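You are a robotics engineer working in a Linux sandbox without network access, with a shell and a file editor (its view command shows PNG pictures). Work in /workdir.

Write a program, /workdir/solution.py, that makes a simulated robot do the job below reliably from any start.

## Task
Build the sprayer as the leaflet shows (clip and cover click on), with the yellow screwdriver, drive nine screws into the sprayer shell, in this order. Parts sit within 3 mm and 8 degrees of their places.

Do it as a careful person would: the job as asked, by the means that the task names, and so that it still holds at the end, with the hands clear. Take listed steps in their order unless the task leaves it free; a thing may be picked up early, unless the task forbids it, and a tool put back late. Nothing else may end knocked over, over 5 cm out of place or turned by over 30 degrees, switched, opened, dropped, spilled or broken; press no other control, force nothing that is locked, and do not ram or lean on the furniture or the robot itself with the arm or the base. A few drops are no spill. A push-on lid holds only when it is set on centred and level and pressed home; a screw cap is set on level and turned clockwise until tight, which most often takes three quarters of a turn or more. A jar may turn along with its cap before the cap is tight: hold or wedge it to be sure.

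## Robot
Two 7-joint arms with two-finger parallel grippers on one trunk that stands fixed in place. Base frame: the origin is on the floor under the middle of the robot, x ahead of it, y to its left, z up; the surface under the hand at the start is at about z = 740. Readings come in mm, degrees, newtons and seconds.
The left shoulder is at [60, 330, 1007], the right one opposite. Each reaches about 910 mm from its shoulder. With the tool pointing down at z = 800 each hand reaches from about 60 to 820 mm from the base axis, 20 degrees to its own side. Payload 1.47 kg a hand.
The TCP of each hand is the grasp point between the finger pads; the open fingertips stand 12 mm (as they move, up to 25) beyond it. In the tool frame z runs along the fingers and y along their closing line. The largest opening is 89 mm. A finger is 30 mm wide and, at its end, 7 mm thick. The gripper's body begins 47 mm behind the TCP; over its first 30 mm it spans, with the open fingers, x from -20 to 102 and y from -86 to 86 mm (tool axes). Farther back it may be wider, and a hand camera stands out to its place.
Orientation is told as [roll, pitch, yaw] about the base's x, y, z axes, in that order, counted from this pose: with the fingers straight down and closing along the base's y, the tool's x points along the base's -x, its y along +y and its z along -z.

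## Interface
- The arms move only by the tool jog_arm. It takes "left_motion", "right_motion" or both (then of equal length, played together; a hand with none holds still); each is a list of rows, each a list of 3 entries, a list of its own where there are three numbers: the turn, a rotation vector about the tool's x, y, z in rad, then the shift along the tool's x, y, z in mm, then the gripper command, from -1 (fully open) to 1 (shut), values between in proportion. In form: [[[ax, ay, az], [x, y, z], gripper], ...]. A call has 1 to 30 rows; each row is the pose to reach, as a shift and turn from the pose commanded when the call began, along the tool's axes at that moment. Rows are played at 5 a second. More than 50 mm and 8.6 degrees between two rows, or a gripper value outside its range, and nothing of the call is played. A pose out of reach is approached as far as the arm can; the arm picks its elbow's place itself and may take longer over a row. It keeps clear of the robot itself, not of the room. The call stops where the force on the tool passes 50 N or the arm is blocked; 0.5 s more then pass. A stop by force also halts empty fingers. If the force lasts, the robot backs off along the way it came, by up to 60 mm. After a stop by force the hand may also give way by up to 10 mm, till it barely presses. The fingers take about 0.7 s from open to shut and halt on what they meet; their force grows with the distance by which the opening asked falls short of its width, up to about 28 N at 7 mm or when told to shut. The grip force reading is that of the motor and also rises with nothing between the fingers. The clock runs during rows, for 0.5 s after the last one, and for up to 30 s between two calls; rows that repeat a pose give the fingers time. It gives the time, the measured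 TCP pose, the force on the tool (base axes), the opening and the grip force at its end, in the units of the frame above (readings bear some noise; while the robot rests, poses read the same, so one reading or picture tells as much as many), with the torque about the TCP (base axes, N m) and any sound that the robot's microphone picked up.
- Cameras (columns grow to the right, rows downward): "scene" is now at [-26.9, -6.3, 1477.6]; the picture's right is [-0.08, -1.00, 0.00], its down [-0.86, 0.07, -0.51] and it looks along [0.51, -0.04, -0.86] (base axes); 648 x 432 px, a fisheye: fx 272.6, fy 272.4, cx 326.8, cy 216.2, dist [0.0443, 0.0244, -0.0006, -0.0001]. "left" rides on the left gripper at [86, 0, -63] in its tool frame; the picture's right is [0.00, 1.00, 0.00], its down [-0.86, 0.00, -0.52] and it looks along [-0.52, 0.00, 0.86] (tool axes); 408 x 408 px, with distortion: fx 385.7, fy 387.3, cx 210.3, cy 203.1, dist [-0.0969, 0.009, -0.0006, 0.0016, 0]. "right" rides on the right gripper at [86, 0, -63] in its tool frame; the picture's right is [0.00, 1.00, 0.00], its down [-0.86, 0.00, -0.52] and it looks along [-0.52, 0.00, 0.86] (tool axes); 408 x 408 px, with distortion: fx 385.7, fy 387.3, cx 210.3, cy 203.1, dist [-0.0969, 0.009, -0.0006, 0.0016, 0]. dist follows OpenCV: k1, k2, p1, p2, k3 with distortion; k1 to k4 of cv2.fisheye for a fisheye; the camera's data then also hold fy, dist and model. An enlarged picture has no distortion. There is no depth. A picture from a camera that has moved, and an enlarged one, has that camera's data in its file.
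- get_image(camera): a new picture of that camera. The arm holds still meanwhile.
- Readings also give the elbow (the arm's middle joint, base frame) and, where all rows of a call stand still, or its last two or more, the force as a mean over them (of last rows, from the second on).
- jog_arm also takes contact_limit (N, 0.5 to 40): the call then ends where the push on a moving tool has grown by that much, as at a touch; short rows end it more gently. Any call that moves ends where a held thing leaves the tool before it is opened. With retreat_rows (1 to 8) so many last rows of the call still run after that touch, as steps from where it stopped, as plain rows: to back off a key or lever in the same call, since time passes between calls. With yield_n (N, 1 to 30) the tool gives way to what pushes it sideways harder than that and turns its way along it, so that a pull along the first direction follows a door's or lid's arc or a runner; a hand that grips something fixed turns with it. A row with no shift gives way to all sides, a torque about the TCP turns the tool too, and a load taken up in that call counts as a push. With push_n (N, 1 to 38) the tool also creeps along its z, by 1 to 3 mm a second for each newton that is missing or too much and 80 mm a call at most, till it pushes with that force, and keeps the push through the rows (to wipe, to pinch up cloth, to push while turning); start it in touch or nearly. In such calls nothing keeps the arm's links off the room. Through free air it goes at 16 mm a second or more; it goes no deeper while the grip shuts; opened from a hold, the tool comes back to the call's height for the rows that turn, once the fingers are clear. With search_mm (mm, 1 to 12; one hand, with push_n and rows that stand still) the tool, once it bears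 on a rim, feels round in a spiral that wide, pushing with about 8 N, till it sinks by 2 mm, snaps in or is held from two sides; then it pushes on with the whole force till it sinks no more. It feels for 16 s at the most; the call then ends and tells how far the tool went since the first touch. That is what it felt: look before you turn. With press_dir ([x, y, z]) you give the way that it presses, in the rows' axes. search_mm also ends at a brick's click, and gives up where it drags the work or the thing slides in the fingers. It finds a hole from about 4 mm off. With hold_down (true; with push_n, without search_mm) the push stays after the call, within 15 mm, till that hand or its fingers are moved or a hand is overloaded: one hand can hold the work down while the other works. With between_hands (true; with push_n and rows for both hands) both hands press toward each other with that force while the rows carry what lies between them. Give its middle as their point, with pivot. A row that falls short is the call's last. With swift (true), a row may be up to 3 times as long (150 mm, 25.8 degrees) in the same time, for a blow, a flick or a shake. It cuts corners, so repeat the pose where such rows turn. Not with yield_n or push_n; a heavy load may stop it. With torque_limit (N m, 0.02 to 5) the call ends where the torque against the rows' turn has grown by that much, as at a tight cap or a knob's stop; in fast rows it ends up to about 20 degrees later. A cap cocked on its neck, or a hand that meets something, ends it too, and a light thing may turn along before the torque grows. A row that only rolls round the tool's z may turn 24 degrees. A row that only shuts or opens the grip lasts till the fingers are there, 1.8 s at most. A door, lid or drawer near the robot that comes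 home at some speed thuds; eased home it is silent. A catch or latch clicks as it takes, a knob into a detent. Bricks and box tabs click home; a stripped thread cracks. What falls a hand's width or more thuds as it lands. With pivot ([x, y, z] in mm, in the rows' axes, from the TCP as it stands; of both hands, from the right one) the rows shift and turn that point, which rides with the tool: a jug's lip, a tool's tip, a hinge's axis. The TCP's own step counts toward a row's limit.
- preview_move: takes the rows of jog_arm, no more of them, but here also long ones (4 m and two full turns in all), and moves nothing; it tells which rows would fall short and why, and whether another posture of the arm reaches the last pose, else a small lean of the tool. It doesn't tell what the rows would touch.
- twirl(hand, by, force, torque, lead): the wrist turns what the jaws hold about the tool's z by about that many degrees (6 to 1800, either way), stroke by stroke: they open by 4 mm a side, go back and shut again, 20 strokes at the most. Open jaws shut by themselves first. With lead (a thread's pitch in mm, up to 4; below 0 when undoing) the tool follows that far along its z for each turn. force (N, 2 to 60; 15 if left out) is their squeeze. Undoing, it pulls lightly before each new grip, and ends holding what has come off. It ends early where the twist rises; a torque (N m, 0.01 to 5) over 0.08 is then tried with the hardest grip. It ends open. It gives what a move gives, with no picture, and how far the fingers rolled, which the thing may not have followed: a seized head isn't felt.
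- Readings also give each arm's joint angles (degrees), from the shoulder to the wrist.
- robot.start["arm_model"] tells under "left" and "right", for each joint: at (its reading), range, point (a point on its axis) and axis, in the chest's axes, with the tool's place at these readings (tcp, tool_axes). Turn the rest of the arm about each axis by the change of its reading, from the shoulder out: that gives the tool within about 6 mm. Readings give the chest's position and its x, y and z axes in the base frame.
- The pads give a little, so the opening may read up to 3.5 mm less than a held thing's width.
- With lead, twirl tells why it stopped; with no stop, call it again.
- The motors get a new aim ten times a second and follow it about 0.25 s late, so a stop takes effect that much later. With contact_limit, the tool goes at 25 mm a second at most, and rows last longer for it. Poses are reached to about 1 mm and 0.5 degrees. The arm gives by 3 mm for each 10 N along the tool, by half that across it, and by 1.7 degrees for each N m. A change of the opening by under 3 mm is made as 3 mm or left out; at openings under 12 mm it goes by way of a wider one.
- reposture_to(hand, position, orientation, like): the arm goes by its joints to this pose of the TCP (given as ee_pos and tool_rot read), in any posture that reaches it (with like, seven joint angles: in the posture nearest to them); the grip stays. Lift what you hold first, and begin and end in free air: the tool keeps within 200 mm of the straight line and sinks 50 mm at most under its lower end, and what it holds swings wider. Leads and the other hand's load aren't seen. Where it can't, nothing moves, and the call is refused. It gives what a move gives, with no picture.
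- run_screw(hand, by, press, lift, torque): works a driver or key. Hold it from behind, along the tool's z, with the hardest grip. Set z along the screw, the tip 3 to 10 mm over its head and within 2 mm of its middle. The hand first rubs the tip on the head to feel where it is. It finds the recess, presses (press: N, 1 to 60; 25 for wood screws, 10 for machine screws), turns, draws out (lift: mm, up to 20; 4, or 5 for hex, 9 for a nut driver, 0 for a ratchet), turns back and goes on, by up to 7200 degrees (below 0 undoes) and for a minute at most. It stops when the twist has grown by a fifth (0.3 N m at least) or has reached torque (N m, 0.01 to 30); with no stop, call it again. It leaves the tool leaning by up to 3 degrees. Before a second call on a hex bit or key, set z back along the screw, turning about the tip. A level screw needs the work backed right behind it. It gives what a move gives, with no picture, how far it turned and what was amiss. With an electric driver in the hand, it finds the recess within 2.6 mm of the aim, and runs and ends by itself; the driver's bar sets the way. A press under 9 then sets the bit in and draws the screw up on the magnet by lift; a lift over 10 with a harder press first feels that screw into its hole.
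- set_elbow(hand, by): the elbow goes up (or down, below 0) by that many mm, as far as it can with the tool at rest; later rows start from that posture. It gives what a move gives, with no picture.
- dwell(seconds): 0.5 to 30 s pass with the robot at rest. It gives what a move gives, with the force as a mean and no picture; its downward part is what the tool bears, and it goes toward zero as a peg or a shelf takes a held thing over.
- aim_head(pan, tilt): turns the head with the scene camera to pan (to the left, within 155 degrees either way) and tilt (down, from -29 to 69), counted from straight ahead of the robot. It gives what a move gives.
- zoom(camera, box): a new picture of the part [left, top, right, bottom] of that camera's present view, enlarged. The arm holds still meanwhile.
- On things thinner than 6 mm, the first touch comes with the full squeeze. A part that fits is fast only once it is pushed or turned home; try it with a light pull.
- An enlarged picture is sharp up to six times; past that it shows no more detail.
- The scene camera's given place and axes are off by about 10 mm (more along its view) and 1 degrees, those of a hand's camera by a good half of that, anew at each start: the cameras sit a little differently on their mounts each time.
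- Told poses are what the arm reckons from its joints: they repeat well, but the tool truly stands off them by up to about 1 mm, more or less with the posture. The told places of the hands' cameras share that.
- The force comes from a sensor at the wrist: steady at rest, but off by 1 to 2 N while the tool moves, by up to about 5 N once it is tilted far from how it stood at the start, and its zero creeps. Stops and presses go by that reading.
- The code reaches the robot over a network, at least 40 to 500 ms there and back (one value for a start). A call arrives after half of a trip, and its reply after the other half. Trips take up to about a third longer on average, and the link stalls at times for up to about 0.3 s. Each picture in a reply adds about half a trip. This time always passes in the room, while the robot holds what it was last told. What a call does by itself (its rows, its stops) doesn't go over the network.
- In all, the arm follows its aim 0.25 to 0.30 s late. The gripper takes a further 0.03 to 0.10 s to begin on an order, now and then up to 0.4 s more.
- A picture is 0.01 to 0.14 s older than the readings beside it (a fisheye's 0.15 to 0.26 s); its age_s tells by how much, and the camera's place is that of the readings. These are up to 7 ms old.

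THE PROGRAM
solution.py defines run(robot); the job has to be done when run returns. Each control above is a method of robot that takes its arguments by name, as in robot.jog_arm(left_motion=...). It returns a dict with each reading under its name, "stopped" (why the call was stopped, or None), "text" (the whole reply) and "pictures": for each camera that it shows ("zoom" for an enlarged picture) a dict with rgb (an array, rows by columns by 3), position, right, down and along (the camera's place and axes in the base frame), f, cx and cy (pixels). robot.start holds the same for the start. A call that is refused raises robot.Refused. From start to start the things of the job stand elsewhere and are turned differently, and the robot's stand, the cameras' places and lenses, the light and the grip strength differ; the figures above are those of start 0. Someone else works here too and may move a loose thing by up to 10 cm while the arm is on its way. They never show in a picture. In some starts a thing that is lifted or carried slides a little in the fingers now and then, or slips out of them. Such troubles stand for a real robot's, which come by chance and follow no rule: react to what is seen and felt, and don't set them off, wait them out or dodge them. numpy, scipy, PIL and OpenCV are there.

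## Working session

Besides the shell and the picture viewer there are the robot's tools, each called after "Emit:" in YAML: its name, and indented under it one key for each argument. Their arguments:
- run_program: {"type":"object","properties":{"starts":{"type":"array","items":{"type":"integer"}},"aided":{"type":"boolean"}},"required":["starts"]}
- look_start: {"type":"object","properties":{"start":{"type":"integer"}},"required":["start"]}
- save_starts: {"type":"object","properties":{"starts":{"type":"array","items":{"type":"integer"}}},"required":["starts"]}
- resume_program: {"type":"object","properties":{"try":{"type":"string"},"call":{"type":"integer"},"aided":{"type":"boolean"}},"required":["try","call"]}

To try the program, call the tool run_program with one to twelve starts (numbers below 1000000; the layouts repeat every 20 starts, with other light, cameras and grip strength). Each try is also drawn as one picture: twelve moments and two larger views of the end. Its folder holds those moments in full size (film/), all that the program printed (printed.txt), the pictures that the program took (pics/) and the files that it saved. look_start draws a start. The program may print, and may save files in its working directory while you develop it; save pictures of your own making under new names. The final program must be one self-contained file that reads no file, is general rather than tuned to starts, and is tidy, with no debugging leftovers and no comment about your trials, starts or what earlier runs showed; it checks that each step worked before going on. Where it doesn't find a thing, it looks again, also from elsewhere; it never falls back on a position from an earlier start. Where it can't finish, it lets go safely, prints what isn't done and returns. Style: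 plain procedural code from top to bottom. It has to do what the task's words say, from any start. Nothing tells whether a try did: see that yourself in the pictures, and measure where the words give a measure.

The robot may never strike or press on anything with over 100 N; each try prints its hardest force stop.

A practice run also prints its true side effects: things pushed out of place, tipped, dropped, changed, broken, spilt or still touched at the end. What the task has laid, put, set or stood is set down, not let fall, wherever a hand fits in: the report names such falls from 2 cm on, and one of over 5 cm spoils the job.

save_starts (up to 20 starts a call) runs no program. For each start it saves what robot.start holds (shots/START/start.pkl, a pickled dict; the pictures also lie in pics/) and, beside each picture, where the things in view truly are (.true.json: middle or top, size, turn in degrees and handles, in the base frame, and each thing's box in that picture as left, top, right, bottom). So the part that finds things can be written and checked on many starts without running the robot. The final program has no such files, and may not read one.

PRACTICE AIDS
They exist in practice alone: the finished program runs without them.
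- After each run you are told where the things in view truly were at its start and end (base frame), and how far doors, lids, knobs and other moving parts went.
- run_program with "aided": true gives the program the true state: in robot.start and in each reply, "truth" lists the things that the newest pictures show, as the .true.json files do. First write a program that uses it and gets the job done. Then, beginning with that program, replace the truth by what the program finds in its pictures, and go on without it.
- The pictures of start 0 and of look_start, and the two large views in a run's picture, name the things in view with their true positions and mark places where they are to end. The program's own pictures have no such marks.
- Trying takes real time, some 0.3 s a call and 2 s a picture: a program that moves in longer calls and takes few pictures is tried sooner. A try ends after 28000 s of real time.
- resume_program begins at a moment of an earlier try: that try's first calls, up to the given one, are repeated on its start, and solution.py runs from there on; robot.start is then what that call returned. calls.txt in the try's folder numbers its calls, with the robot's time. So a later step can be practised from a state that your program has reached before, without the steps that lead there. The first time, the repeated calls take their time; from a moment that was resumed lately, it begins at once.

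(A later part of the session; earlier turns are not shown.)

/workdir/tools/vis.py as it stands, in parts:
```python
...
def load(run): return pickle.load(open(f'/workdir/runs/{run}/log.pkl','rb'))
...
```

```bash
cd /workdir && sed -n 330,640p src/70_steps.py; cat src/80_run.py src/dev.py
```

```text
        travel(hand, pose)
        views = watch_views(hand)
        if views:
            break
    check_grip(hand)
    pose, points = load_pose(hand), watch_points(name)[0]
    if name not in HANDLES:
        views += anchored(close_views(hand, name, pose))
    keep({"views": views, "pose": pose, "load": dict(load), "tool": tool(hand), "things": dict(state["things"])}, "measure")
    share, fitted = fit_load(hand, views)
    slid = np.linalg.norm(apply(fitted, points) - apply(pose, points), axis=1).mean()
    say("   watch", name, share, "slid", slid, (apply(fitted, points[0] * (name == "driver")) - apply(pose, points[0] * (name == "driver"))) @ tool(hand)[:3, :3], np.degrees(rotation_vector(inverse(tool(hand)) @ fitted @ load["hold"])), truth_of(name), pose[:3, 3], fitted[:3, 3])
    trust = np.interp(slid, [0.8, 2], [0.5, 1]) * (share > (0.5 if name == "driver" else 0.6))
    hold = inverse(blend(pose, fitted, trust)) @ tool(hand)
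    load.update(hold=hold, seen=inverse(hold), sure=True)
    glance(hand)
    return trust * slid


# ---------------------------------------------------------------- picking and placing

def lower(hand, goal, limit, step=5):
    """Lets the hand down towards a goal until something pushes back. Returns how far above the goal it stays."""
    stop = move(hand, goal, step=step, contact_limit=limit)
    say("   lower", limit, bool(stop), "off", tool(hand)[:3, 3] - goal[:3, 3], "F", reading(hand, "wrist_force"))
    return tool(hand)[2, 3] - goal[2, 3]


def lift(hand, by):
    if move(hand, raised(state[hand]["aim"], by), step=15) not in (None, "fell short"):
        raise Trouble(f"the {hand} hand was stopped as it rose")


def pick(name, carry):
    hand, hold, pose = carry["hand"], carry["hold"], state["things"][name]
    park(other(hand))
    set_opening(hand, opened(carry["width"], 3.5))
    travel(hand, raised(pose @ hold, 90 if name in MARKS else 40))
    merit, seen = settle(name, pose, close_views(hand, name, pose), (0.01, 0.01, 1, 2, 2, 0.01))
    seen = shift(seen[:3, 3] - pose[:3, 3]) @ pose
    say("  hover", merit, seen[:3, 3] - pose[:3, 3], gap(seen, pose)[1])
    if merit < 0.35 or gap(seen, pose)[0] > 2.5:
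        raise Trouble(f"the {name} has moved")
    home_in(hand, raised(seen @ hold, 20))
    extra = 4 * (name in SLABS and carry["width"] > 5)
    if lower(hand, raised(seen @ hold, -extra), 5) > 1.7 + extra:
        state["blocked"].append(seen @ hold)
        raise Trouble(f"the fingers met something beside the {name}")
    width = set_opening(hand, 0)
    say("  width", width, carry["width"], reading(hand, "grip_force"), reading(hand, "wrist_force"))
    if not carry["width"] - min(2.5, 0.6 * carry["width"]) < width < carry["width"] + 1.5:
        raise Trouble(f"the fingers missed the {name}")
    state[hand]["load"] = {"name": name, "hold": held_as(hand, name, seen), "width": carry["width"], "from": seen,
                           "sag": carry.get("sag", 0)}
    state[hand]["load"]["sure"] = name not in HANDLES and glance(hand) < 1.8
    del state["things"][name]
    state["cradled"].discard(name)
    state["heard"] = ""
    lift(hand, 25)


def release(hand):
    load = state[hand]["load"]
    state["things"][load["name"]] = load_pose(hand)
    state[hand]["load"] = None
    set_opening(hand, opened(load["width"], 2.5))
    lift(hand, 40)


def aims(hand, hover, tolerance):
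    """Yields where to aim, try by try, with a load that has to find its way in: first along the barrel, then all round.

    Each time the load is first brought to the hover pose. Its hold is measured where it may have slid, and after some misses.
    """
    angles = np.radians(heading(state["things"]["nest"][:3, 0]) + np.array([180, 0, 60, 240, 120, 300]))
    ring = list(np.column_stack([np.cos(angles), np.sin(angles), np.zeros(6)]))
    offsets = np.array([0 * X, 0 * X] + ring + [0 * X] + [2 * way for way in ring])
    load, misses = state[hand]["load"], 0
    for _ in range(20):
        travel(hand, hover @ load["hold"])
        check_grip(hand)
        if misses in (1, 8) or not load["sure"] or glance(hand) > tolerance:
            if measure_hold(hand) > 2:
                misses = min(misses, 1)
            travel(hand, hover @ load["hold"])
        yield offsets[misses % len(offsets)]
        misses += 1


def clicked():
    """Whether a catch has been heard to take since the last pick, and has not come undone again."""
    return state["heard"].rfind("snap") > state["heard"].rfind("pop")


def wriggle(hand, goal):
    """Sways the hand under a light push for as long as that lets it sink towards a goal. Returns how far above it stays."""
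    high, gain = tool(hand)[2, 3] - goal[2, 3], np.inf
    while high > 1.6 and gain > 0.5:
        sway = [shift(state["things"]["nest"][:3, :3] @ [2.5 * np.sin(2 * phase), 2 * np.sin(phase), 0])
                for phase in np.arange(1, 21) * np.pi / 10]
        play(hand, [step @ raised(goal, high) for step in sway], push_n=3, press_dir=(-tool(hand)[2, :3]).tolist())
        gain, high = high - (tool(hand)[2, 3] - goal[2, 3]), tool(hand)[2, 3] - goal[2, 3]
        say("   wriggle", high)
    return high


def place(hand, goal, snug, drop=0):
    """Sets the load down at a goal. Where that is snug and the load lands on an edge, measures the hold and feels around."""
    load = state[hand]["load"]
    name = load["name"]
    above = 30 if name == "shell" else 24
    for attempt, offset in enumerate(aims(hand, raised(goal, 40), 1.2)):
        target = shift(0.9 * offset) @ raised(goal @ load["hold"], drop)
        home_in(hand, raised(target, above))
        below = 3 if snug else 10
        high = lower(hand, raised(target, -below), 7 if snug and name not in HANDLES else 3.5) - below
        check_grip(hand)
        if snug and name == "shell":
            high = wriggle(hand, target)
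        say("   placed", name, attempt, high, load_pose(hand)[:3, 3] - goal[:3, 3])
        if high < (3 if name in ("shell", *PRESS_POINTS) else 1.6) or clicked() or attempt > 1 and not snug:
            release(hand)
            return
        lift(hand, above - high)
    raise Trouble(f"the {name} does not go down into its place")


def let_go(hand):
    """Frees a hand of its load: puts it back where it came from, or failing that sets it down where it is."""
    load = state[hand]["load"]
    try:
        play(hand, [state[hand]["aim"]] * 2)
        check_grip(hand)
        place(hand, load["from"], False)
    except Trouble as trouble:
        say("  let go:", trouble)
        if state[hand]["load"] and holds_on(hand):
            lower(hand, raised(state[hand]["aim"], TABLE - load_pose(hand)[2, 3]), 4)
            release(hand)
        elif state[hand]["load"]:
            state["lost"][load["name"]] = load_pose(hand)[:3, 3]
            state[hand]["load"] = None


def recover():
    """Gets both hands empty and clear after a step has gone wrong."""
    for hand in sorted(HANDS, key=lambda hand: bool(state[hand]["load"])):
        if state[hand]["load"]:
            let_go(hand)
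        if state[hand]["grip"] == 1:
            set_opening(hand, opened(float(reading(hand, "gripper_width")), 2.5))
        rise(hand, 30)
        park(hand)


def press(name, point, force):
    """Presses straight down on a point of a thing with shut fingers."""
    target = apply(state["things"][name], point)
    poses = np.array([shift(target) @ pointing_down(yaw) @ shift(0, 0, -tip_reach(0)) for yaw in range(0, 360, 30)])
    costs = np.array([reach_costs(hand, poses) + room_costs(name, poses) for hand in HANDS])
    side, k = np.unravel_index(costs.argmin(), costs.shape)
    hand = HANDS[side]
    park(other(hand))
    set_opening(hand, 0)
    travel(hand, raised(poses[k], 20))
    home_in(hand, raised(poses[k], 10))
    lower(hand, raised(poses[k], -5), 4)
    lower(hand, raised(poses[k], -20), force, 1)
    lift(hand, 40)


def click_on(name):
    """Presses a part until its catch is heard."""
    for force, point in zip((30, 38, 38), PRESS_POINTS[name]):
        press(name, point, force)
        if clicked():
            return
    raise Trouble(f"the {name} does not click")


def seat_fit(name, seat, views):
    """The merit and the pose of a part in its seat, or close by where that fits the views clearly better."""
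    merit, pose = settle(name, seat, views, (4, 4, 4, 3, 3, 3))
    fits = [(merit, raised(pose, max(0, seat[2, 3] - pose[2, 3])))]
    if name not in MARKS:
        fits.append(merit_of(name, seat, views, (1, 1, 1, 0.5, 0.5, 0.3), WIDE[3:]))
        merit, pose = settle(name, search_in_depth(name, views, seat[:3, 3], 12, [seat])[0][1], views, (8, 8, 8, 3, 3, 3))
        fits.append((merit - 0.2, pose))
    return ranked(fits)[0]


def sits(name, hand=None):
    """Looks whether a part is in its seat. Where it shows beside that, its pose is noted."""
    seat = min(seats_of(name), key=lambda seat: gap(seat, state["things"][name])[1])
    views = views_of(name, seat, hand, list if name in MARKS else anchored)
    merit, pose = seat_fit(name, seat, views)
    say(" seated", name, views[0]["camera"], merit, (inverse(seat) @ pose)[:3, 3], ypr_(inverse(seat) @ pose))
    there = merit > 0.8 and is_at(name, seat, pose)
    state["things"][name] = seat if there or merit <= 0.8 else pose
    return there


def fit_part(name):
    """Takes a part one carry further. Returns whether it is then in its seat."""
    locate(name)
    if not in_seat(name):
        carry = plan(name)
        hand = carry["hand"]
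        say(" plan", name, hand, carry["final"], carry["cost"], carry["width"], carry["drop"], "hold", carry["hold"][:3, 3], carry["hold"][:3, 2],
            "tool z", (state["things"][name] @ carry["hold"])[:3, 2], "goal", carry["goal"][:3, 3], carry["goal"][2, :3])
        pick(name, carry)
        lead_in = shift(COVER_LEAD_IN if name == "cover" and carry["final"] else [0, 0, 0])
        place(hand, carry["goal"] @ lead_in, carry["final"] or name in SLABS, carry["drop"])
        if not carry["final"] or not sits(name, hand):
            return False
    if name in PRESS_POINTS:
        click_on(name)
        return sits(name)
    return True


def check_part(name):
    """Looks whether a part is still in its seat, and puts it in anew if not. Returns whether it is then there."""
    return in_seat(name) and sits(name) or fit_part(name)


# ---------------------------------------------------------------- the screws

def look_into(well):
    """Looks straight down a well. Returns how far off it is from where it was thought to be, and whether it has its screw.

    A screw's head shows as a disc in a dark ring, while an empty well darkens to its middle.
    """
    mouth = apply(state["things"]["cover"], WELLS[well])
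    view = look_down(mouth, 180, 25)
    view["mouth"] = mouth
    spots = find_wells(view, mouth)
    if not len(spots):
        raise Trouble("a well of the cover was not made out")
    middle = spots[np.linalg.norm(spots - project(view, mouth), axis=1).argmin()]
    rows, columns = np.indices(view["rgb"].shape[:2])
    image, contrasts = grey(view), []
    for across in np.arange(-0.6, 0.61, 0.2):
        for down in np.arange(-0.6, 0.61, 0.2):
            out = np.hypot((columns - middle[0]) / scale_at(view, mouth) - across, (rows - middle[1]) / scale_at(view, mouth) - down)
            contrasts.append(1 - image[(out > 2.5) & (out < 2.75)].mean() / image[(out > 1.6) & (out < 2.1)].mean())
    say("  screw at", view["camera"], on_level(view, middle, mouth[2]) - mouth, view["pose"][2, 2])
    say("  screw contrast", well, max(contrasts))
    return on_level(view, middle, mouth[2]) - mouth, max(contrasts) > 0.15


def empty_wells():
    """The wells that have no screw. Corrects the place of the cover on the way."""
    offsets, screwed = zip(*map(look_into, WELL_ORDER))
    state["things"]["cover"] = shift(np.median(offsets, axis=0)) @ state["things"]["cover"]
    return [well for well, done in zip(WELL_ORDER, screwed) if not done]


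def drive_screw(hand, well, yaw):
    """Finds a well with the driver's nose and pushes until the screw is in."""
    load = state[hand]["load"]
    for attempt, offset in enumerate(aims(hand, over_well(well, yaw, 15), 2)):
        mouth = shift(1.3 * offset) @ over_well(well, yaw, 0) @ load["hold"]
        home_in(hand, raised(mouth, 5))
        depth = 14 - lower(hand, raised(mouth, -14), 4, 3)
        check_grip(hand)
        say("  well", well, attempt, "depth", depth)
        if 2.5 < depth < 12:
            play(hand, [state[hand]["aim"]] * 9, push_n=12, press_dir=(-tool(hand)[2, :3]).tolist())
            say("  pushed", tool(hand)[:3, 3] - mouth[:3, 3], reading(hand, "wrist_force"))
            load["hold"] = inverse(over_well(well, yaw, -WELL_DEPTH)) @ raised(mouth, tool(hand)[2, 3] - mouth[2, 3])
            lift(hand, 34)
            return
        lift(hand, 7 + max(depth, 0))
    raise Trouble("the driver does not find its way into a well")


def level_over_cover(hand, yaw):
    """Brings the driver level over the cover if the arm can, so that it is upright only well away from the bench's edge."""
    pose = shift(apply(state["things"]["cover"], [0, 20, 45])) @ turn(Z, yaw) @ state[hand]["load"]["hold"]
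    say("  level", way_to(hand, pose) is not None)
    if postures(hand, pose)[1][0] > 0.1 and way_to(hand, pose) is not None:
        travel(hand, pose)


def drive_screws():
    """Drives the screws that are still missing and lays the driver back. Returns whether there was nothing left to do."""
    wells = empty_wells()
    locate("driver")
    start = state["things"]["driver"]
    home = state.get("home", start)
    if not wells and gap(start, home)[0] < 25 and gap(start, home)[1] < 15:
        return True
    carry = plan_driver(home, bool(wells))
    hand = carry["hand"]
    state["things"]["driver"] = carry["start"]
    say(" plan driver", hand, carry["cost"], carry["yaw"], carry["hold"][:3, 3], carry["hold"][:3, 2], carry["goal"][:3, 3])
    pick("driver", carry)
    state["home"] = home
    if carry["yaw"] is not None:
        level_over_cover(hand, carry["yaw"])
        for well in wells:
            drive_screw(hand, well, carry["yaw"])
        level_over_cover(hand, carry["yaw"])
    place(hand, carry["goal"], False)
    state["things"]["driver"] = unrolled("driver", carry["goal"])
    return False


# ---------------------------------------------------------------- the job

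def persist(step, *arguments):
    """Repeats a step for as long as it answers no or runs into trouble, after which the hands are first got clear."""
    reason, troubled = "it did not come out right", False
    for _ in range(12):
        try:
            if troubled:
                recover()
            troubled = False
            if step(*arguments) in (None, True):
                return
        except Exception as trouble:
            say("TROUBLE", trouble, state["reply"]["t"], "" if isinstance(trouble, Trouble) else "BUG " + traceback.format_exc())
            reason, troubled = trouble, True
    raise Trouble(reason)


def take_step(name):
    """Does one step of the leaflet, with the checks that belong before it."""
    if name == "screws":
        persist(drive_screws)
    elif name in SEATS:
        if name == "cover":
            for part in UNLATCHED:
                persist(check_part, part)
        if name in ("filter", "cover"):
            persist(refit_shell)
        persist(fit_part, name)
    elif not in_seat("shell"):
        persist(refit_nest)
        persist(fit_part, "shell")
        state["things"]["shell"] = levelled(state["things"]["shell"])
        persist(refit_shell)


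def run(robot):
    """Builds the sprayer, drives its screws and leaves the hands clear."""
    steps = ["shell", *SEATS, "screws"]
    try:
        begin(robot)
        persist(calibrate)
        persist(take_stock)
        for name in steps:
            checkpoint(name)
            take_step(name)
            state["done"].append(name)
    except Trouble as trouble:
        say("FAILED", trouble)
        print(f"Stopped: {trouble}. Not done: {', '.join(name for name in steps if name not in state['done'])}.")
    try:
        persist(recover)
    except Trouble as trouble:
        say("FAILED", trouble)
        print(f"The hands could not be got clear: {trouble}.")
    say("DONE", state["done"][-1:], state["reply"]["t"], time.process_time())


import pickle, time
LOG = []
OUT = open('out.txt', 'w', buffering=1)
NAMES={'motor':'pump motor','head':'pump head','clip':'orange motor clip','filter':'line filter','green':'green circuit board','jet':'brass jet','lamp':'blue lamp board','black':'black contact','red':'red contact','cell':'sprayer cell','switch':'teal micro switch','driver':'yellow screwdriver','cover':'sprayer cover','shell':'sprayer shell'}
def say(*a):
    print(*[np.round(x, 2).tolist() if isinstance(x, (np.ndarray, float, np.floating)) else x for x in a], file=OUT)
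def keep(view, tag):
    for t in state["reply"].get('truth') or []: TRUTH[t['name']] = t
    view['tag'] = tag; LOG.append(view); return view
def dump():
    pickle.dump(LOG, open('log.pkl', 'wb'))
def keep_state():
    LOG.append({'tag': 'state', 'state': {k: v for k, v in state.items() if k not in ('robot', 'grasps')}})
TRUTH = {}
def truth_of(name):
    t = TRUTH.get(NAMES.get(name))
    return ("TRUE", t.get("centre"), t.get("yaw"), t.get("tilt")) if t else ""
def ypr_(p): return Rotation.from_matrix(p[:3,:3]).as_euler('ZYX',degrees=True)
COUNT, KEYS = [0], set()
CHAOS = {"calls": 0}
import traceback
def checkpoint(tag):
    say("CHECKPOINT", tag, COUNT[0], state["reply"]["t"])
    say("=====", tag, state["reply"]["t"], time.process_time())
    pickle.dump({k: v for k, v in state.items() if k not in ('robot', 'grasps')}, open('cp_%s.pkl' % tag, 'wb'))
def restore(robot, path):
    state.update(pickle.load(open(path, 'rb')), robot=robot, grasps={})
whole = run
def job(robot, resume=None, until=None):
    try:
        if not resume:
            return whole(robot)
        restore(robot, resume)
        try:
            for name in ["shell", *SEATS, "screws"]:
                if name in state["done"] or name == "shell" and state["done"]: continue
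                checkpoint(name)
                take_step(name)
                state["done"].append(name)
                if name == until: break
        except Trouble as trouble:
            say("FAILED", trouble)
        persist(recover)
        say("DONE", state["done"][-1:], state["reply"]["t"], time.process_time())
    finally:
        keep_state(); dump()
```

```bash
cd /workdir && cat src/15_models.py src/45_search.py; cat /tmp/k3.py; cat tools/off.py
```

```text
# ---------------------------------------------------------------- the sprayer
# Each part's axes are those of the shell once it is in: x towards the tip, y away from the grip, z up.

TABLE = 740.0
SHELL_MIDDLE = 31.65
NOSE = 91.0
BOSSES = np.array([[-100, 81.5, 17.4], [-100, 38.5, 17.4], [-12, 79.5, 20.4], [98, 80.5, 17.6], [98, 39.5, 17.6],
                   [-83, 20, 16.2], [-9, 20, 16.2], [-83, -81, 16.2], [-13, -81, 16.2]])
BOSS_GROUPS = [[0, 1, 5], [2, 6], [3, 4], [7, 8]]

ACROSS = turn(Z, 90)
SHAPES = {
    "motor": [lathe("black", [(-15.5, 11.4), (-14.9, 12), (-8.9, 12)]), lathe("steel", [(-8.9, 12), (14.1, 12), (15, 11.1)]),
              lathe("brass", [(16, 2.8), (17, 2.8)]), lathe("brass", [(17, 1), (20.2, 1)])],
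    "head": [block("black", (-14, 7), (-13, 13), (-13, 13), 1.5), block("light", (7, 14), (-13, 13), (-13, 13), 1.4),
             solid("light", [[x, y, z] for x, y in ((-3.4, 6.4), (-3.4, -6.4), (4, 0)) for z in (12, 13.1)]),
             block("light", (-10.2, -3.4), (-2.2, 2.2), (12, 13.1))],
    "clip": [block("orange", (-6, 6), (-16, 16), (6, 8.5), 0.6)]
            + [solid("orange", [[x, side * y, z] for x in (-6, 6)
                                for y, z in ((12.6, 6), (15.8, 6), (15.8, -8.4), (13.6, -8.4), (12.6, -7))]) for side in (-1, 1)],
    "filter": [lathe("yellow", [(-15, 9.3), (-14.3, 9.9), (14.3, 9.9), (15, 9.3)]), lathe("light", [(-18, 2), (18, 2)])],
    "green": [block("green", (-17, 17), (-0.8, 0.8), (-15, 15)), block("light", (4, 10), (-5, -0.8), (-11, -4), 0.3),
              block("black", (-8, 2), (-2.5, -0.8), (-9, -1))]
             + [block("brass", (x - 1.5, x + 1.5), (-0.9, -0.7), (8, 13)) for x in np.linspace(-12.5, 12.5, 6)],
    "jet": [lathe("brass", [(-11, 6.2), (-10.2, 7), (10.2, 7), (11, 6.2)]), lathe("brass", [(11, 3.1), (30.3, 3.1), (33, 1.8)])],
    "lamp": [block("blue", (-0.8, 0.8), (-16, 16), (1.5, 13))]
            + [block("blue", (-0.8, 0.8), (4.4 * side, 16 * side), (-13, 1.5)) for side in (-1, 1)]
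            + [block("light", (0.8, 1.8), (y * side - 2, y * side + 2), (z - 2, z + 2))
               for y, z in ((4, 8), (9.5, 2), (8.5, -6)) for side in (-1, 1)],
    "black": [block("black", (-8, 8), (-2.25, 2.25), (-14, 13.7), 0.6), block("light", (-2.8, 2.8), (-2.5, 2.5), (-2.2, 14))],
    "red": [block("red", (-8, 8), (-2.25, 2.25), (-14, 13.7), 0.6), block("light", (-2.8, 2.8), (-2.5, 2.5), (-2.2, 14))],
    "cell": [lathe("purple", [(-32.3, 8), (-31.3, 9), (22.7, 9)], ACROSS), lathe("light", [(22.7, 9), (31.3, 9), (32.3, 8)], ACROSS)],
    "switch": [block("teal", (-10, 10), (-3.2, 3.2), (-10.5, 8.8), 0.4), block("light", (-3, 3), (-1.6, 1.6), (8.8, 10.6), 0.3)],
    "driver": [lathe("yellow", [(-91, 14), (-88, 17), (-77, 17)]), lathe("black", [(-77, 17), (-9, 17)]),
               lathe("yellow", [(-9, 17), (41, 17), (55, 8)]), lathe("light", [(55, 5.5), (60, 5.5), (65, 2)]),
               lathe("light", [(65, 1.9), (91, 1.9)])],
    "holder": [lathe("black", [(-35, 34), (-29, 34)], turn(Y, -90)), lathe("black", [(-29, 22), (35, 22)], turn(Y, -90))],
    "cover": [arch("light", (-111, -94), 60, 30, -13.5, 24), arch("light", (-94, 2), 60, 32.5, -13.5, 27),
              arch("light", (2, 111), 60, 30, -13.5, 24), block("light", (-92, -56), (-80, 32), (-13.5, 6.5)),
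              block("light", (-17, -2), (-80, 32), (-13.5, 6.5)), block("light", (-56, -17), (12, 32), (-13.5, 6.5)),
              solid("light", [[-47 + side * x, y, z] for side in (-1, 1) for z in (-13.5, 6.5)
                              for x, y in ((45, -72), (45, -80), (43.5, -86), (39, -90.5), (33, -92))])],
}
WELLS = np.column_stack([BOSSES[:, :2], [7.5, 7.5, 10.5, 7.5, 7.5, 6.5, 6.5, 6.5, 6.5]])

# The cover has next to no play towards the shell's nose piece, so it is set on a little to the rear.
COVER_LEAD_IN = (-0.6, 0, 0)
WELL_DEPTH = 8.0
WELL_ORDER = [6, 8, 7, 5, 1, 0, 2, 3, 4]
PRESS_POINTS = {"clip": [(0, 0, 8.5)] * 3, "cover": [(-20, 60, 13.5), (-40, 24, 6.5), (20, 60, 10.5)]}

# Where each part sits in the shell, in the order of the leaflet, and where it waits on the parts board.
SEATS = {"motor": (-76.5, 60, 7), "head": (-41.1, 60, 7), "clip": (-76.5, 60, 12.5), "filter": (38.9, 60, 7),
         "green": (-2.2, 60, 5.7), "jet": (72.9, 60, 7), "lamp": (90.4, 60, 9.5), "black": (-75.2, -65.8, 5.4),
         "red": (-75.2, 5.9, 5.4), "cell": (-75.2, -30, 8.8), "switch": (-37.2, 21.4, 8.8), "cover": (0, 0, 19.5)}
UNLATCHED = [name for name in SEATS if name not in ("motor", "clip", "cover")]
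CRADLES = {"motor": (-68, 78, 14), "filter": (-68, 11, 12), "green": (68, 78, 17), "jet": (-8, 11, 9), "lamp": (72, 11, 15),
           "red": (-22, -37, 16), "black": (-22, -87, 16), "cell": (-78, -63.5, 11)}

SHAPES["board"] = [block("light", (-110, 110), (-112.5, 112.5), (-6, 0))] + [
    piece for pose, rows in (
        (shift(-68, 78, 0), posts(12.8, 12.2, 14.5, 12)), (shift(0, 78, 0), posts(11.2, 13.2, 15.6, 11)),
        (shift(68, 78, 0), posts(14.2, 1, 3, 11)), (shift(-68, 11, 0), posts(12.3, 10.2, 12.7, 11)),
        (shift(-8, 11, 0), posts(8.3, 7.2, 9.7, 8.5)), (shift(72, 11, 0) @ ACROSS, posts(13.3, 1, 3, 11)),
        (shift(-22, -37, 0), posts(5, 2.6, 4.5, 11)), (shift(-22, -87, 0), posts(5, 2.6, 4.5, 11)),
        (shift(-78, -63.5, 0) @ ACROSS, posts(29.8, 9.2, 11.8, 10.5)), (shift(28, -60, 0), posts(7, 3.3, 5.3, 11)))
    for piece in ribs(rows, pose, 0)]
SHAPES["shell"] = ribs([
    (-111, 111, 34, 86, -4), (-111, 111, 84, 92.5, 6), (-111, 111, 27, 36, 6), (-111, -106, 29, 91, 6), (106, 111, 29, 91, 6),
    (111, 118, 36, 84, 16), (45, 75, 17, 34, 20), (-93, -2, -91, 30, -4), (-93, -89.5, -91, 30, 6), (-5.5, -2, -91, 30, 6),
    (-93, -2, -91, -87.5, 6), (-60.5, -56.5, -72, 14, 6), (-18, -14, -72, 14, 6), (-58, -16, 12, 16.5, 6), (-58, -16, -74, -70, 6),
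    (-43.5, -37, 84, 87, 11), (46.5, 53, 84, 87, 11), (21.5, 28, 33, 36, 11), (-90, -87, -76.5, -70, 11),
    (-49, -42, -88, -85, 11), (-8.5, -5, -32, -25, 11),
    (-94.3, -92, 54, 66, 4), (-61, -55, 54, 66, 4), (-27, -15, 54, 66, 5), (10.5, 24, 54, 66, 5), (54, 62, 54, 66, 4),
    (84, 86.2, 54, 66, 3), (-85, -68, 73, 77, 5), (-85, -68, 43, 47, 5), (87.5, 93.4, 71.9, 78.2, 9), (87.5, 93.4, 41.8, 48.1, 9),
    (-85.5, -65, 1.5, 10.2, 5), (-85.5, -65, -70.2, -61.5, 5), (-49.5, -25, 16, 27, 6)], np.eye(4), -20) + [
    piece for pose, rows in (
        (shift(-76.5, 60, 0), posts(12.8, 12.2, 14.8, 6) + posts(7, 12.9, 17, 9)), (shift(-41.1, 60, 0), posts(11.2, 13.2, 15.8, 3)),
        (shift(38.9, 60, 0), posts(12.3, 10.2, 12.8, 6)), (shift(72.9, 60, 0), posts(8.3, 7.2, 9.8, 7)),
        (shift(-75.2, -30, 0) @ ACROSS, posts(29.8, 9.2, 12, 9)))
    for piece in ribs(rows, pose, -20)] + [
    lathe("light", [(-20, 2.7), (z + 0.5, 2.7)], shift(x, y, 0) @ turn(Y, -90)) for x, y, z in BOSSES]
STOPS = ribs([(*row, 5.2) for row in (
    (-121, -111.3, 45.2, 74.8), (113.2, 122.8, 45.5, 75), (-69.7, -40.2, 93.1, 102.9), (60.4, 90.1, 92.3, 101.9),
    (82.4, 105, 18.6, 28.9), (-103, -93.5, -64.7, -40.2), (-1.6, 8.5, -64.7, -40.2), (-59.5, -30.1, -102, -92.3))],
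    np.eye(4), -25.5, "black")
SHAPES["nest"] = ribs([(-127.4, 127.8, -107.4, 110, -25.5)], np.eye(4), -SHELL_MIDDLE) + STOPS + ribs(
    [(-84.7, -75.2, 48.3, 71.7, -20.2), (85.3, 94.8, 48.4, 71.9, -20.2), (-84.6, -9.8, -87.7, -76.2, -14.5)], np.eye(4), -25.5, "black")

# The two halves of the housing are recognised by their screw holes.
MARKS = {"shell": BOSSES, "cover": WELLS}
HOLE_RADII = {"shell": 1.0, "cover": 3.2}

# Along which of its axes the fingers may close on a thing, and how wide it is there.
GRIPS = {"motor": [(X, 30.5), (Y, 24)], "head": [(Y, 26), (X, 28), (Z, 26)], "clip": [(X, 12), (Y, 31.6)],
         "filter": [(X, 30), (Y, 19.8)], "green": [(Y, 1.6), (X, 34), (Z, 30)], "jet": [(Y, 14)],
         "lamp": [(X, 1.6), (Y, 32), (Z, 26)], "black": [(Y, 4.5), (X, 16), (Z, 28)], "red": [(Y, 4.5), (X, 16), (Z, 28)],
         "cell": [(X, 18)], "switch": [(Y, 6.4), (X, 20)], "driver": [(Y, 34)], "cover": [(X, 15)], "shell": [(X, 15)]}

# A circuit board that has fallen flat is pinched by its edges, with the fingertips on the bench; there it counts as this thick.
SLABS = {"green": [block("green", (-17, 17), (-3, 3), (-15, 15))], "lamp": [block("blue", (-3, 3), (-16, 16), (-13, 13))]}

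# The big things are taken by a piece near their centre of weight: the grip's front bar, and the driver's waist.
HANDLES = {"cover": ([block("light", (-7.5, 7.5), (-16, 16), (-10, 10))], (-9.5, -20, -3.5)),
           "shell": ([block("light", (-7.5, 7.5), (-16, 16), (-9, 10))], (-9.5, -20, -4)), "driver": ([], (-20, 0, 0))}
FIXTURES = ("shell", "nest", "holder", "driver", "cover")
ROLL_AXES = {"motor": X, "filter": X, "jet": X, "cell": Y, "driver": X}
REVERSIBLE = ("clip", "switch", "filter", "black", "red")

# The ways in which a thing can lie: as in the shell, on an end, on a side, or upside down.
UPRIGHT, OVER = np.eye(4), turn(X, 180)
ON_REAR, ON_FRONT, ON_LEFT, ON_RIGHT = turn(Y, -90), turn(Y, 90), turn(X, -90), turn(X, 90)
LIES = {
    "motor": [UPRIGHT, ON_REAR, ON_FRONT], "filter": [UPRIGHT, ON_REAR], "jet": [UPRIGHT, ON_REAR], "cell": [UPRIGHT],
    "head": [UPRIGHT, ON_LEFT, ON_RIGHT, OVER, ON_REAR, ON_FRONT], "clip": [UPRIGHT, ON_REAR, OVER, ON_LEFT],
    "green": [UPRIGHT, ON_LEFT, turn(X, 102), turn(Y, -10) @ ON_RIGHT], "lamp": [UPRIGHT, ON_REAR, ON_FRONT],
    "black": [UPRIGHT, ON_LEFT, ON_REAR, OVER], "red": [UPRIGHT, ON_LEFT, ON_REAR, OVER],
    "switch": [UPRIGHT, ON_LEFT, ON_REAR], "driver": [UPRIGHT], "cover": [UPRIGHT], "shell": [], "holder": [UPRIGHT],
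}


def cut_out(view, point, field, density):
    """A part of a view about a point, some field mm wide, at so many pixels per mm."""
    factor, size = density / scale_at(view, point), int(field * density)
    offset = size / 2 - project(view, point) * factor
    smooth = cv2.GaussianBlur(view["rgb"], (0, 0), max(0.3, 0.4 / factor))
    rgb = cv2.warpAffine(smooth, np.column_stack([np.eye(2) * factor, offset]), (size, size), borderValue=(255, 0, 255))
    return dict(view, rgb=rgb, f=view["f"] * factor, middle=view["middle"] * factor + offset)


def paint(bodies, view, low, high):
    """The colours that the bodies would show in a box of a view."""
    columns, rows = np.meshgrid(np.arange(low[0], high[0]), np.arange(low[1], high[1]))
    flat = (np.column_stack([columns.ravel(), rows.ravel()]) - view["middle"]) / view["f"]
    rays = np.column_stack([flat, np.ones(len(flat))]) @ view["pose"][:3, :3].T
    return cast(bodies, view["pose"][:3, 3], rays)[1].reshape(columns.shape)


def colour_maps(pieces, view):
    """For each colour of a model, how much the pixels have it, and how rare it is in the view."""
    maps = {colour: likeness(view["rgb"], colour) for colour in {piece["colour"] for piece in pieces}}
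    return {colour: (like, 1 - 0.7 * like.mean()) for colour, like in maps.items()}


def colour_match(pieces, pose, view, maps, slide, others=()):
    """How well a model's colours match a view, at best 1, when it is slid by up to so many pixels; and that slide."""
    pixels = project(view, apply(pose, corners_of(pieces)))
    size = np.array(view["rgb"].shape[1::-1])
    low = np.clip(pixels.min(0).astype(int) - 3, slide, size - slide)
    high = np.clip(pixels.max(0).astype(int) + 5, slide, size - slide)
    if (high - low).min() < 3:
        return -1.0, np.zeros(2)
    painted = paint([(pieces, pose), *others], view, low, high)
    score, most = 0.0, 1e-6
    for colour, (like, rare) in maps.items():
        inside = (painted == colour).astype(np.float32)
        around = cv2.dilate(inside, np.ones((5, 5))) * (painted == "")
        window = like[low[1] - slide:high[1] + slide, low[0] - slide:high[0] + slide]
        mask = inside - around * rare ** 2
        score = score + cv2.matchTemplate(window, mask.astype(np.float32), cv2.TM_CCORR) - inside.sum() * (1 - rare)
        score = score - (inside.sum() - cv2.matchTemplate(window, inside, cv2.TM_CCORR)) * 0.5
        most += inside.sum() * rare
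    row, column = np.unravel_index(score.argmax(), score.shape)
    return score.max() / most, np.array([column, row]) - slide


def span(name):
    return np.ptp(corners_of(SHAPES[name]), axis=0).max()


def resting(name, lie, point, level):
    """The pose of a thing that lies in the given way on a level."""
    return shift(np.array([point[0], point[1], level - (corners_of(SHAPES[name]) @ lie[2, :3]).min()]) - lie[:3, 3]) @ lie


def search(name, view, point, reach, poses, others=()):
    """Slides each pose over a view by up to reach mm from the point. Returns (match, pose) pairs."""
    density = np.clip(36 / span(name), 0.35, 1.3)
    small = cut_out(view, point, 2 * reach + 1.6 * span(name) + 12, density)
    maps, found = colour_maps(SHAPES[name], small), []
    for pose in poses:
        pose = shift(on_level(small, project(small, point), pose[2, 3]) - pose[:3, 3]) @ pose
        match, slide = colour_match(SHAPES[name], pose, small, maps, int(reach * density), others)
        found.append((match, shift(on_level(small, project(small, pose[:3, 3]) + slide, pose[2, 3]) - pose[:3, 3]) @ pose))
    return found


def ranked(pairs):
    return sorted(pairs, key=lambda pair: -pair[0])


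def search_in_depth(name, views, point, reach, poses):
    """As search, but in two views: each pose is put where the two lines of sight to it come nearest."""
    eyes, found = np.array([view["pose"][:3, 3] for view in views]), []
    for pairs in zip(*(search(name, view, point, reach, poses) for view in views)):
        rays = np.array([pose[:3, 3] for _, pose in pairs]) - eyes
        ends = eyes + rays * np.linalg.lstsq(rays.T * [1, -1], eyes[1] - eyes[0], rcond=None)[0][:, None]
        match = np.mean([match for match, _ in pairs]) - 0.02 * np.linalg.norm(ends[0] - ends[1])
        found.append((match, shift(ends.mean(0) - pairs[0][1][:3, 3]) @ pairs[0][1]))
    return ranked(found)


def distinct(name, pairs, count):
    """The first few of some (match, pose) pairs that are turned well apart."""
    chosen = []
    for match, pose in pairs:
        if len(chosen) < count and all(gap(unrolled(name, pose), kept)[1] > 25 for _, kept in chosen):
            chosen.append((match, unrolled(name, pose)))
    return chosen


def judge(name, pose, views, others=()):
    """How well the colours of a thing at a pose match the views."""
    matches = []
    for view in views:
        small = cut_out(view, pose[:3, 3], 1.8 * span(name) + 20, min(np.clip(70 / span(name), 0.6, 2.5), scale_at(view, pose[:3, 3])))
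        matches.append(colour_match(SHAPES[name], pose, small, colour_maps(SHAPES[name], small), 0, list(others) + fingers_in(view))[0])
    return np.mean(matches)


def accounted_for(view, colour):
    """The pixels of a view where a known thing or a finger has the colour."""
    mask = np.zeros(view["rgb"].shape[:2], np.uint8)
    for pieces, pose in [(SHAPES[name], pose) for name, pose in state["things"].items()] + fingers_in(view):
        for corners in [apply(pose, piece["corners"]) for piece in pieces if piece["colour"] == colour]:
            if in_sight(view, corners).any():
                fill(mask, np.clip(project(view, corners), -3000, 3000)[:, ::-1], 1)
    return cv2.dilate(mask, np.ones((7, 7)))


def colour_spots(name, views):
    """The places on the bench where the colours of a thing gather unaccounted for, strongest first, each with a view of it."""
    spots = []
    colours = {piece["colour"] for piece in SHAPES[name]}
    colours = colours - {"brass"} if name in ("motor", "head", "black", "holder") else colours - {"light", "black"}
    for view in views:
        size = np.array(view["rgb"].shape[1::-1])
        width = span(name) * scale_at(view, on_level(view, size / 2, TABLE)) / 4
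        strength = np.inf
        for colour in {"green"} if name == "green" else colours:
            like = likeness(view["rgb"], colour) * (1 if colour in GREYS else 1 - accounted_for(view, colour))
            like = cv2.resize(like, None, fx=0.25, fy=0.25, interpolation=cv2.INTER_AREA)
            if colour not in GREYS:
                like -= cv2.morphologyEx(like, cv2.MORPH_OPEN, np.ones((int(1.1 * width),) * 2), borderType=cv2.BORDER_REPLICATE)
            strength = np.minimum(strength, cv2.GaussianBlur(like, (0, 0), width / 4) * (4 if colour in GREYS else 1))
        for row, column in zip(*np.nonzero((strength == cv2.dilate(strength, np.ones((7, 7)))) & (strength > 0.03))):
            pixel = 4 * np.array([column, row]) + 1.5
            inset = ramp(min(*pixel, *(size - pixel)), 0, 4 * width)
            spots.append((strength[row, column] * inset, on_level(view, pixel, TABLE + 12), view))
    chosen = []
    for _, point, view in ranked(spots):
        if all(np.linalg.norm(point - kept) > 0.5 * span(name) for kept, _ in chosen):
            chosen.append((point, view))
    return chosen
exec(open('/workdir/tools/off.py').read())
setup('039_start52','screws')
t=state['tall']
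im=cv2.applyColorMap(np.clip((t-TABLE)/300*255,0,255).astype(np.uint8),cv2.COLORMAP_TURBO)
L=pickle.load(open('/workdir/runs/039_start52/log.pkl','rb'))
v=L[234]; T0=v['hands']['right'][0]
drv=shift(711.9,-313.3,757)@turn(Z,-141.3)
T0=raised(T0,-15); hold=inverse(raised(drv,25))@T0
fake('right','driver',hold,T0,34); state['right']['load']['sag']=1
state['reply']['right_joint angles']=postures('right',T0)[0][0]
goal=shift(apply(state["things"]["cover"], [0, 20, 45])) @ turn(Z, 290) @ hold
way=way_to('right',goal); print(len(way),room_for('right',way))
k=2; im=cv2.resize(im,None,fx=k,fy=k,interpolation=cv2.INTER_NEAREST)
def dot(p,c):
    q=((p[:2]-MAP_CORNER)/MAP_CELL*k).astype(int); cv2.circle(im,(int(q[1]),int(q[0])),1,c,-1)
for p in way:
    print(p[:3,3],heading(p[:3,0]),'cam',apply(p,[113,0,-80]),'rear',apply(p@inverse(hold),[-91,0,0]),'nose',apply(p@inverse(hold),[91,0,0]))
    for q in apply(p,body_points(34)[::7]): 
        if q[2]<1010: dot(q,(255,255,255))
    for q in apply(p@inverse(hold),np.outer(np.linspace(-91,91,40),X)): dot(q,(0,255,255))
LF=shift(801,5,740)@turn(Z,-98)
for a in np.linspace(-1,1,100):
    for q in ([210*a,-96.5,0],[210*a,0,0],[210,96.5*a,0],[-210,96.5*a,0]): dot(apply(LF,q),(255,0,255))
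cv2.imwrite('/tmp/m.png',im[::-1,::-1])
exec(open('/workdir/tools/lib.py').read())
import time,os
def setup(run,cp): state.update(pickle.load(open(f'/workdir/runs/{run}/cp_{cp}.pkl','rb')), grasps={})
def log(run): return pickle.load(open(f'/workdir/runs/{run}/log.pkl','rb'))
def fake(hand,name,hold,T,w):
    j=postures(hand,T)[0][0]; rep=state['reply']=dict(state['reply'])
    rep[hand+'_ee_pos']=T[:3,3]-state[hand]['offset']; rep[hand+'_tool_rot']=Rotation.from_matrix((T@turn(Y,180))[:3,:3]).as_euler('xyz',degrees=True)
    rep[hand+'_joint angles']=j; rep[hand+'_elbow']=forward(hand,j[None])[3][0]; rep[hand+'_gripper_width']=w
    state[hand].update(aim=T,load=name and {'name':name,'hold':hold,'width':w}); state['things'].pop(name,None); state['blocked']=[]
def sheet(ims,cols,path='/tmp/m.png',rgb=True):
    ims=list(ims)
    while len(ims)%cols: ims.append(ims[0]*0)
    out=np.vstack([np.hstack(ims[k:k+cols]) for k in range(0,len(ims),cols)])
    cv2.imwrite(path,out[:,:,::-1] if rgb else out)
```

```bash
cd /workdir && ls shots; ls runs | tail -30; ls runs/039_start52 runs/039_start52/pics | head -60
```

```text
0
1
10
11
12
13
14
15
16
17
18
19
2
3
4
5
6
7
8
9
037_start15
037_start20
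037_start33
037_start35
037_start36
037_start37
037_start39
037_start50
038_start41
038_start42
038_start43
038_start44
038_start45
038_start46
038_start47
038_start48
038_start49
038_start51
039_start52
039_start53
039_start54
039_start55
039_start56
039_start57
039_start58
039_start59
039_start60
039_start61
039_start62
039_start68
runs/039_start52:
calls.txt
cp_black.pkl
cp_cell.pkl
cp_clip.pkl
cp_cover.pkl
cp_filter.pkl
cp_green.pkl
cp_head.pkl
cp_jet.pkl
cp_lamp.pkl
cp_motor.pkl
cp_red.pkl
cp_screws.pkl
cp_shell.pkl
cp_switch.pkl
film
film.png
log.pkl
out.txt
pics
printed.txt
solution.py

runs/039_start52/pics:
000_left.json
000_left.png
000_right.json
000_right.png
000_scene.json
000_scene.png
006_scene.json
006_scene.png
007_zoom.json
007_zoom.png
008_zoom.json
008_zoom.png
009_zoom.json
009_zoom.png
010_zoom.json
010_zoom.png
011_zoom.json
011_zoom.png
012_zoom.json
012_zoom.png
013_zoom.json
013_zoom.png
014_zoom.json
014_zoom.png
015_zoom.json
015_zoom.png
016_zoom.json
016_zoom.png
017_zoom.json
017_zoom.png
020_zoom.json
020_zoom.png
021_zoom.json
021_zoom.png
022_zoom.json
```

```bash
cd /workdir && cat > /tmp/a1.py <<'EOF'
import json,glob
for n in range(20):
    seen={}
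    for f in sorted(glob.glob(f'/workdir/shots/{n}/**/*.true.json',recursive=True)):
        d=json.load(open(f))
        things=d if isinstance(d,list) else d.get('things',d)
        for t in things:
            seen[t['name']]=t
    print(n,[(k,v.get('centre') or v.get('top'),v.get('yaw'),v.get('size')) for k,v in seen.items() if any(s in k for s in('leaf','sign','card','instr','notice'))])
    if n==0: print(list(seen))
EOF
python /tmp/a1.py; cat src/30_calibrate.py | sed -n 1,143p
```

```text
0 [('leaflet', [819.0, 9.0, 873.0], -79.0, [420.0, 193.0, 265.0])]
['pump motor', 'pump head', 'green circuit board', 'line filter', 'brass jet', 'blue lamp board', 'red contact', 'black contact', 'sprayer cell', 'teal micro switch', 'orange motor clip', 'sprayer cover', 'yellow screwdriver', 'sprayer shell', 'grey parts board', 'leaflet']
1 [('leaflet', [756.0, 82.0, 873.0], -84.0, [420.0, 193.0, 265.0])]
2 [('leaflet', [822.0, 164.0, 873.0], -89.0, [420.0, 193.0, 265.0])]
3 []
4 []
5 [('leaflet', [862.0, 34.0, 873.0], -89.0, [420.0, 193.0, 265.0])]
6 []
7 []
8 []
9 []
10 []
11 [('leaflet', [774.0, 88.0, 873.0], -93.0, [420.0, 193.0, 265.0])]
12 [('leaflet', [801.0, 5.0, 873.0], -98.0, [420.0, 193.0, 265.0])]
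13 [('leaflet', [785.0, -42.0, 873.0], -91.0, [420.0, 193.0, 265.0])]
14 []
15 [('leaflet', [769.0, 2.0, 873.0], -92.0, [420.0, 193.0, 265.0])]
16 []
17 [('leaflet', [736.0, 33.0, 873.0], -88.0, [420.0, 193.0, 265.0])]
18 []
19 []


def match_pattern(points, pattern, tolerance):
    """Lays most of a flat pattern on the points. Returns how many it meets, its level pose and where its points fall."""
    seen, wanted = points[:, 0] + 1j * points[:, 1], pattern[:, 0] + 1j * pattern[:, 1]
    tree, best = cKDTree(points[:, :2]), (0, 1, 0)
    for a, b in zip(*np.triu_indices(len(wanted), 1)):
        factor = (seen[None] - seen[:, None]) / (wanted[b] - wanted[a])
        first, second = np.nonzero(np.abs(np.abs(factor) - 1) < 0.09)
        if abs(wanted[b] - wanted[a]) < 80 or not len(first):
            continue
        factor = factor[first, second]
        laid = seen[first, None] + factor[:, None] * (wanted - wanted[a])
        score = np.clip(1 - (tree.query(np.stack([laid.real, laid.imag], -1))[0] / tolerance) ** 4, 0, 1).sum(1)
        k = score.argmax()
        if score[k] > best[0]:
            best = (score[k], factor[k], seen[first[k]] - factor[k] * wanted[a])
    score, factor, origin = best
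    laid = origin + factor * wanted
    return score, shift(origin.real, origin.imag, 0) @ turn(Z, np.degrees(np.angle(factor))), np.column_stack([laid.real, laid.imag])


def holes_in(views, height, radius, rim, least):
    """The holes of several views, as (view, pixel) pairs and as points at the given height."""
    found = [(view, pixel) for view in views for pixel in find_holes(view, height, radius, rim, least)]
    return found, np.array([on_level(view, pixel, height) for view, pixel in found]).reshape(-1, 3)


def sight_bosses(views, pose, least=0.8):
    """Matches the holes in views of one camera place to the bosses of a shell near the pose."""
    height = apply(pose, BOSSES)[:, 2].mean()
    found, points = holes_in(views, height, 1.0, 2.2, least)
    near = np.linalg.norm(points - pose[:3, 3], axis=1) < 180
    flat = on_level(views[0], project(views[0], apply(pose, BOSSES)), height)
    score, turned, laid = match_pattern(points[near], flat - pose[:3, 3], 4.0)
    if score < 4.5 or gap(turned, np.eye(4))[1] > 8:
        return []
    distance, index = cKDTree(laid).query(points[:, :2])
    return [(view, pixel, boss) for (view, pixel), off, boss in zip(found, distance, index) if off < 5]


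def adjust(camera, sightings, pose, freedom, doubt=1.0):
    """Fits the shell's pose, within its freedom, and the error of a camera's mount, as far as it is in doubt, to sightings."""
    spread = np.hstack([freedom, doubt * np.array([0.012] * 3 + [7, 7, 12]), ([0.0012] * 3 + [0.4] * 3) * len(sightings)])
    rays = [np.array([(pixel - view["middle"]) / view["f"] for view, pixel, _ in group]) for group in sightings]

    def misses(values):
        steps = [nudge(step) for step in (values * spread).reshape(-1, 6)]
        out = [values]
        for group, ray, jitter in zip(sightings, rays, steps[2:]):
            eye = group[0][0]["pose"] @ steps[1] @ jitter
            local = apply(inverse(eye) @ pose @ steps[0], BOSSES[[boss for *_, boss in group]])
            miss = (local[:, :2] - ray * local[:, 2:]).ravel() / (0.25 if camera == "scene" else 0.06)
            out.append(miss / (1 + (miss / 4) ** 2) ** 0.25)
        return np.concatenate(out)

    steps = (least_squares(misses, np.zeros(len(spread)), method="lm").x * spread).reshape(-1, 6)
    state[camera]["error"] = state[camera]["error"] @ nudge(steps[1])
    return pose @ nudge(steps[0])


def spread_viewpoints(hand, point, distance, count):
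    """Reachable viewpoints of a point that differ from each other as much as possible."""
    poses = np.array([viewpoint(hand, point, distance, yaw, tilt) for yaw in range(0, 360, 15) for tilt in (-12, 10, 31)])
    joints, ease = postures(hand, poses)
    good = (ease > 0.3) & ((poses @ state[hand]["mount"])[:, 0, 3] < point[0] + 110)
    poses, roll = poses[good], joints[good, 6]
    chosen = [np.abs(roll).argmax()]
    while len(chosen) < min(count, len(poses)):
        apart = np.linalg.norm((poses[:, None] - poses[chosen])[..., :3, :3] * [1, 1, 2], axis=(2, 3))
        chosen.append(apart.min(1).argmax())
    return poses[sorted(chosen, key=lambda k: roll[k])]


def look_at_bosses(hand, pose):
    return [look(hand, apply(pose, BOSSES[group].mean(0)), 125) for group in BOSS_GROUPS]


def survey():
    """Enlarged pictures of the whole bench from the head."""
    for hand in HANDS:
        park(hand)
    return [look("scene", np.array([x, y, TABLE]), 380) for x in (440, 750) for y in (-560, -280, 0, 280, 560)]


def places_by_marks(name, views, tolerance):
    """Where the pattern of the shell's or the cover's screw holes shows in pictures from one place."""
    level = TABLE + (SHELL_MIDDLE if name == "shell" else 13.5)
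    height = level + MARKS[name][:, 2].mean()
    points = [on_level(view, pixel, height) for view in views
              for pixel in find_marks(name, view, on_level(view, np.array(view["rgb"].shape[1::-1]) / 2, height))]
    score, pose, _ = match_pattern(np.reshape(points, (-1, 3)), MARKS[name], tolerance)
    say("found", name, score)
    return [raised(pose, level)] if score > (5.2 if name == "shell" else 4.2) else []


def find_shell():
    for tolerance in (2.5, 3.5, 5):
        for pose in places_by_marks("shell", survey(), tolerance):
            return pose
    raise Trouble("the shell was not found")


def levelled(pose):
    """The nearest pose that is level at the height of a shell in its nest."""
    return shift(pose[0, 3], pose[1, 3], TABLE + SHELL_MIDDLE) @ turn(Z, heading(pose[:3, 0]))


def balance(camera, views):
    """Sets a camera's gains so that the grey shell in the views comes out neutral."""
    pixels = np.vstack([view["rgb"].reshape(-1, 3) for view in views]).astype(float)
    high = pixels.max(1)
    pixels = pixels[(high > 100) & (high < 237) & (pixels.min(1) > 0.75 * high)]
    state[camera]["gains"] = state[camera]["gains"] / np.median(pixels / pixels.mean(1, keepdims=True), axis=0)


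def calibrate():
    """Finds the shell and, by its bosses, how the cameras sit on their mounts and by how much the arms differ."""
    pose = find_shell()
    views = [look("scene", pose[:3, 3], 290)]
    from_head = sight_bosses(views, pose, 0.65)
    balance("scene", views)
    found = []
    for hand in HANDS:
        sightings = []
        for station in spread_viewpoints(hand, pose[:3, 3], 330, 6):
            travel(hand, station)
            sightings += filter(None, [sight_bosses(look_at_bosses(hand, pose), pose)])
        park(hand)
        if len(sightings) < 3:
            raise Trouble(f"the {hand} camera did not make out the shell")
        balance(hand, [group[0][0] for group in sightings])
        pose = adjust(hand, sightings, pose, [0.1, 0.1, 1, 99, 99, 99])
        found.append(pose)
    pose = blend(*found, 0.5)
    if gap(pose, levelled(pose))[0] < 3 and gap(pose, levelled(pose))[1] < 1:
        pose = levelled(pose)
    for hand, own in zip(HANDS, found):
        state[hand]["offset"] = pose[:3, 3] - own[:3, 3]
        state[hand]["aim"] = shift(state[hand]["offset"]) @ state[hand]["aim"]
    if from_head:
        adjust("scene", [from_head], pose, [0.001] * 3 + [0.5] * 3)
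    state["things"]["shell"] = pose
```

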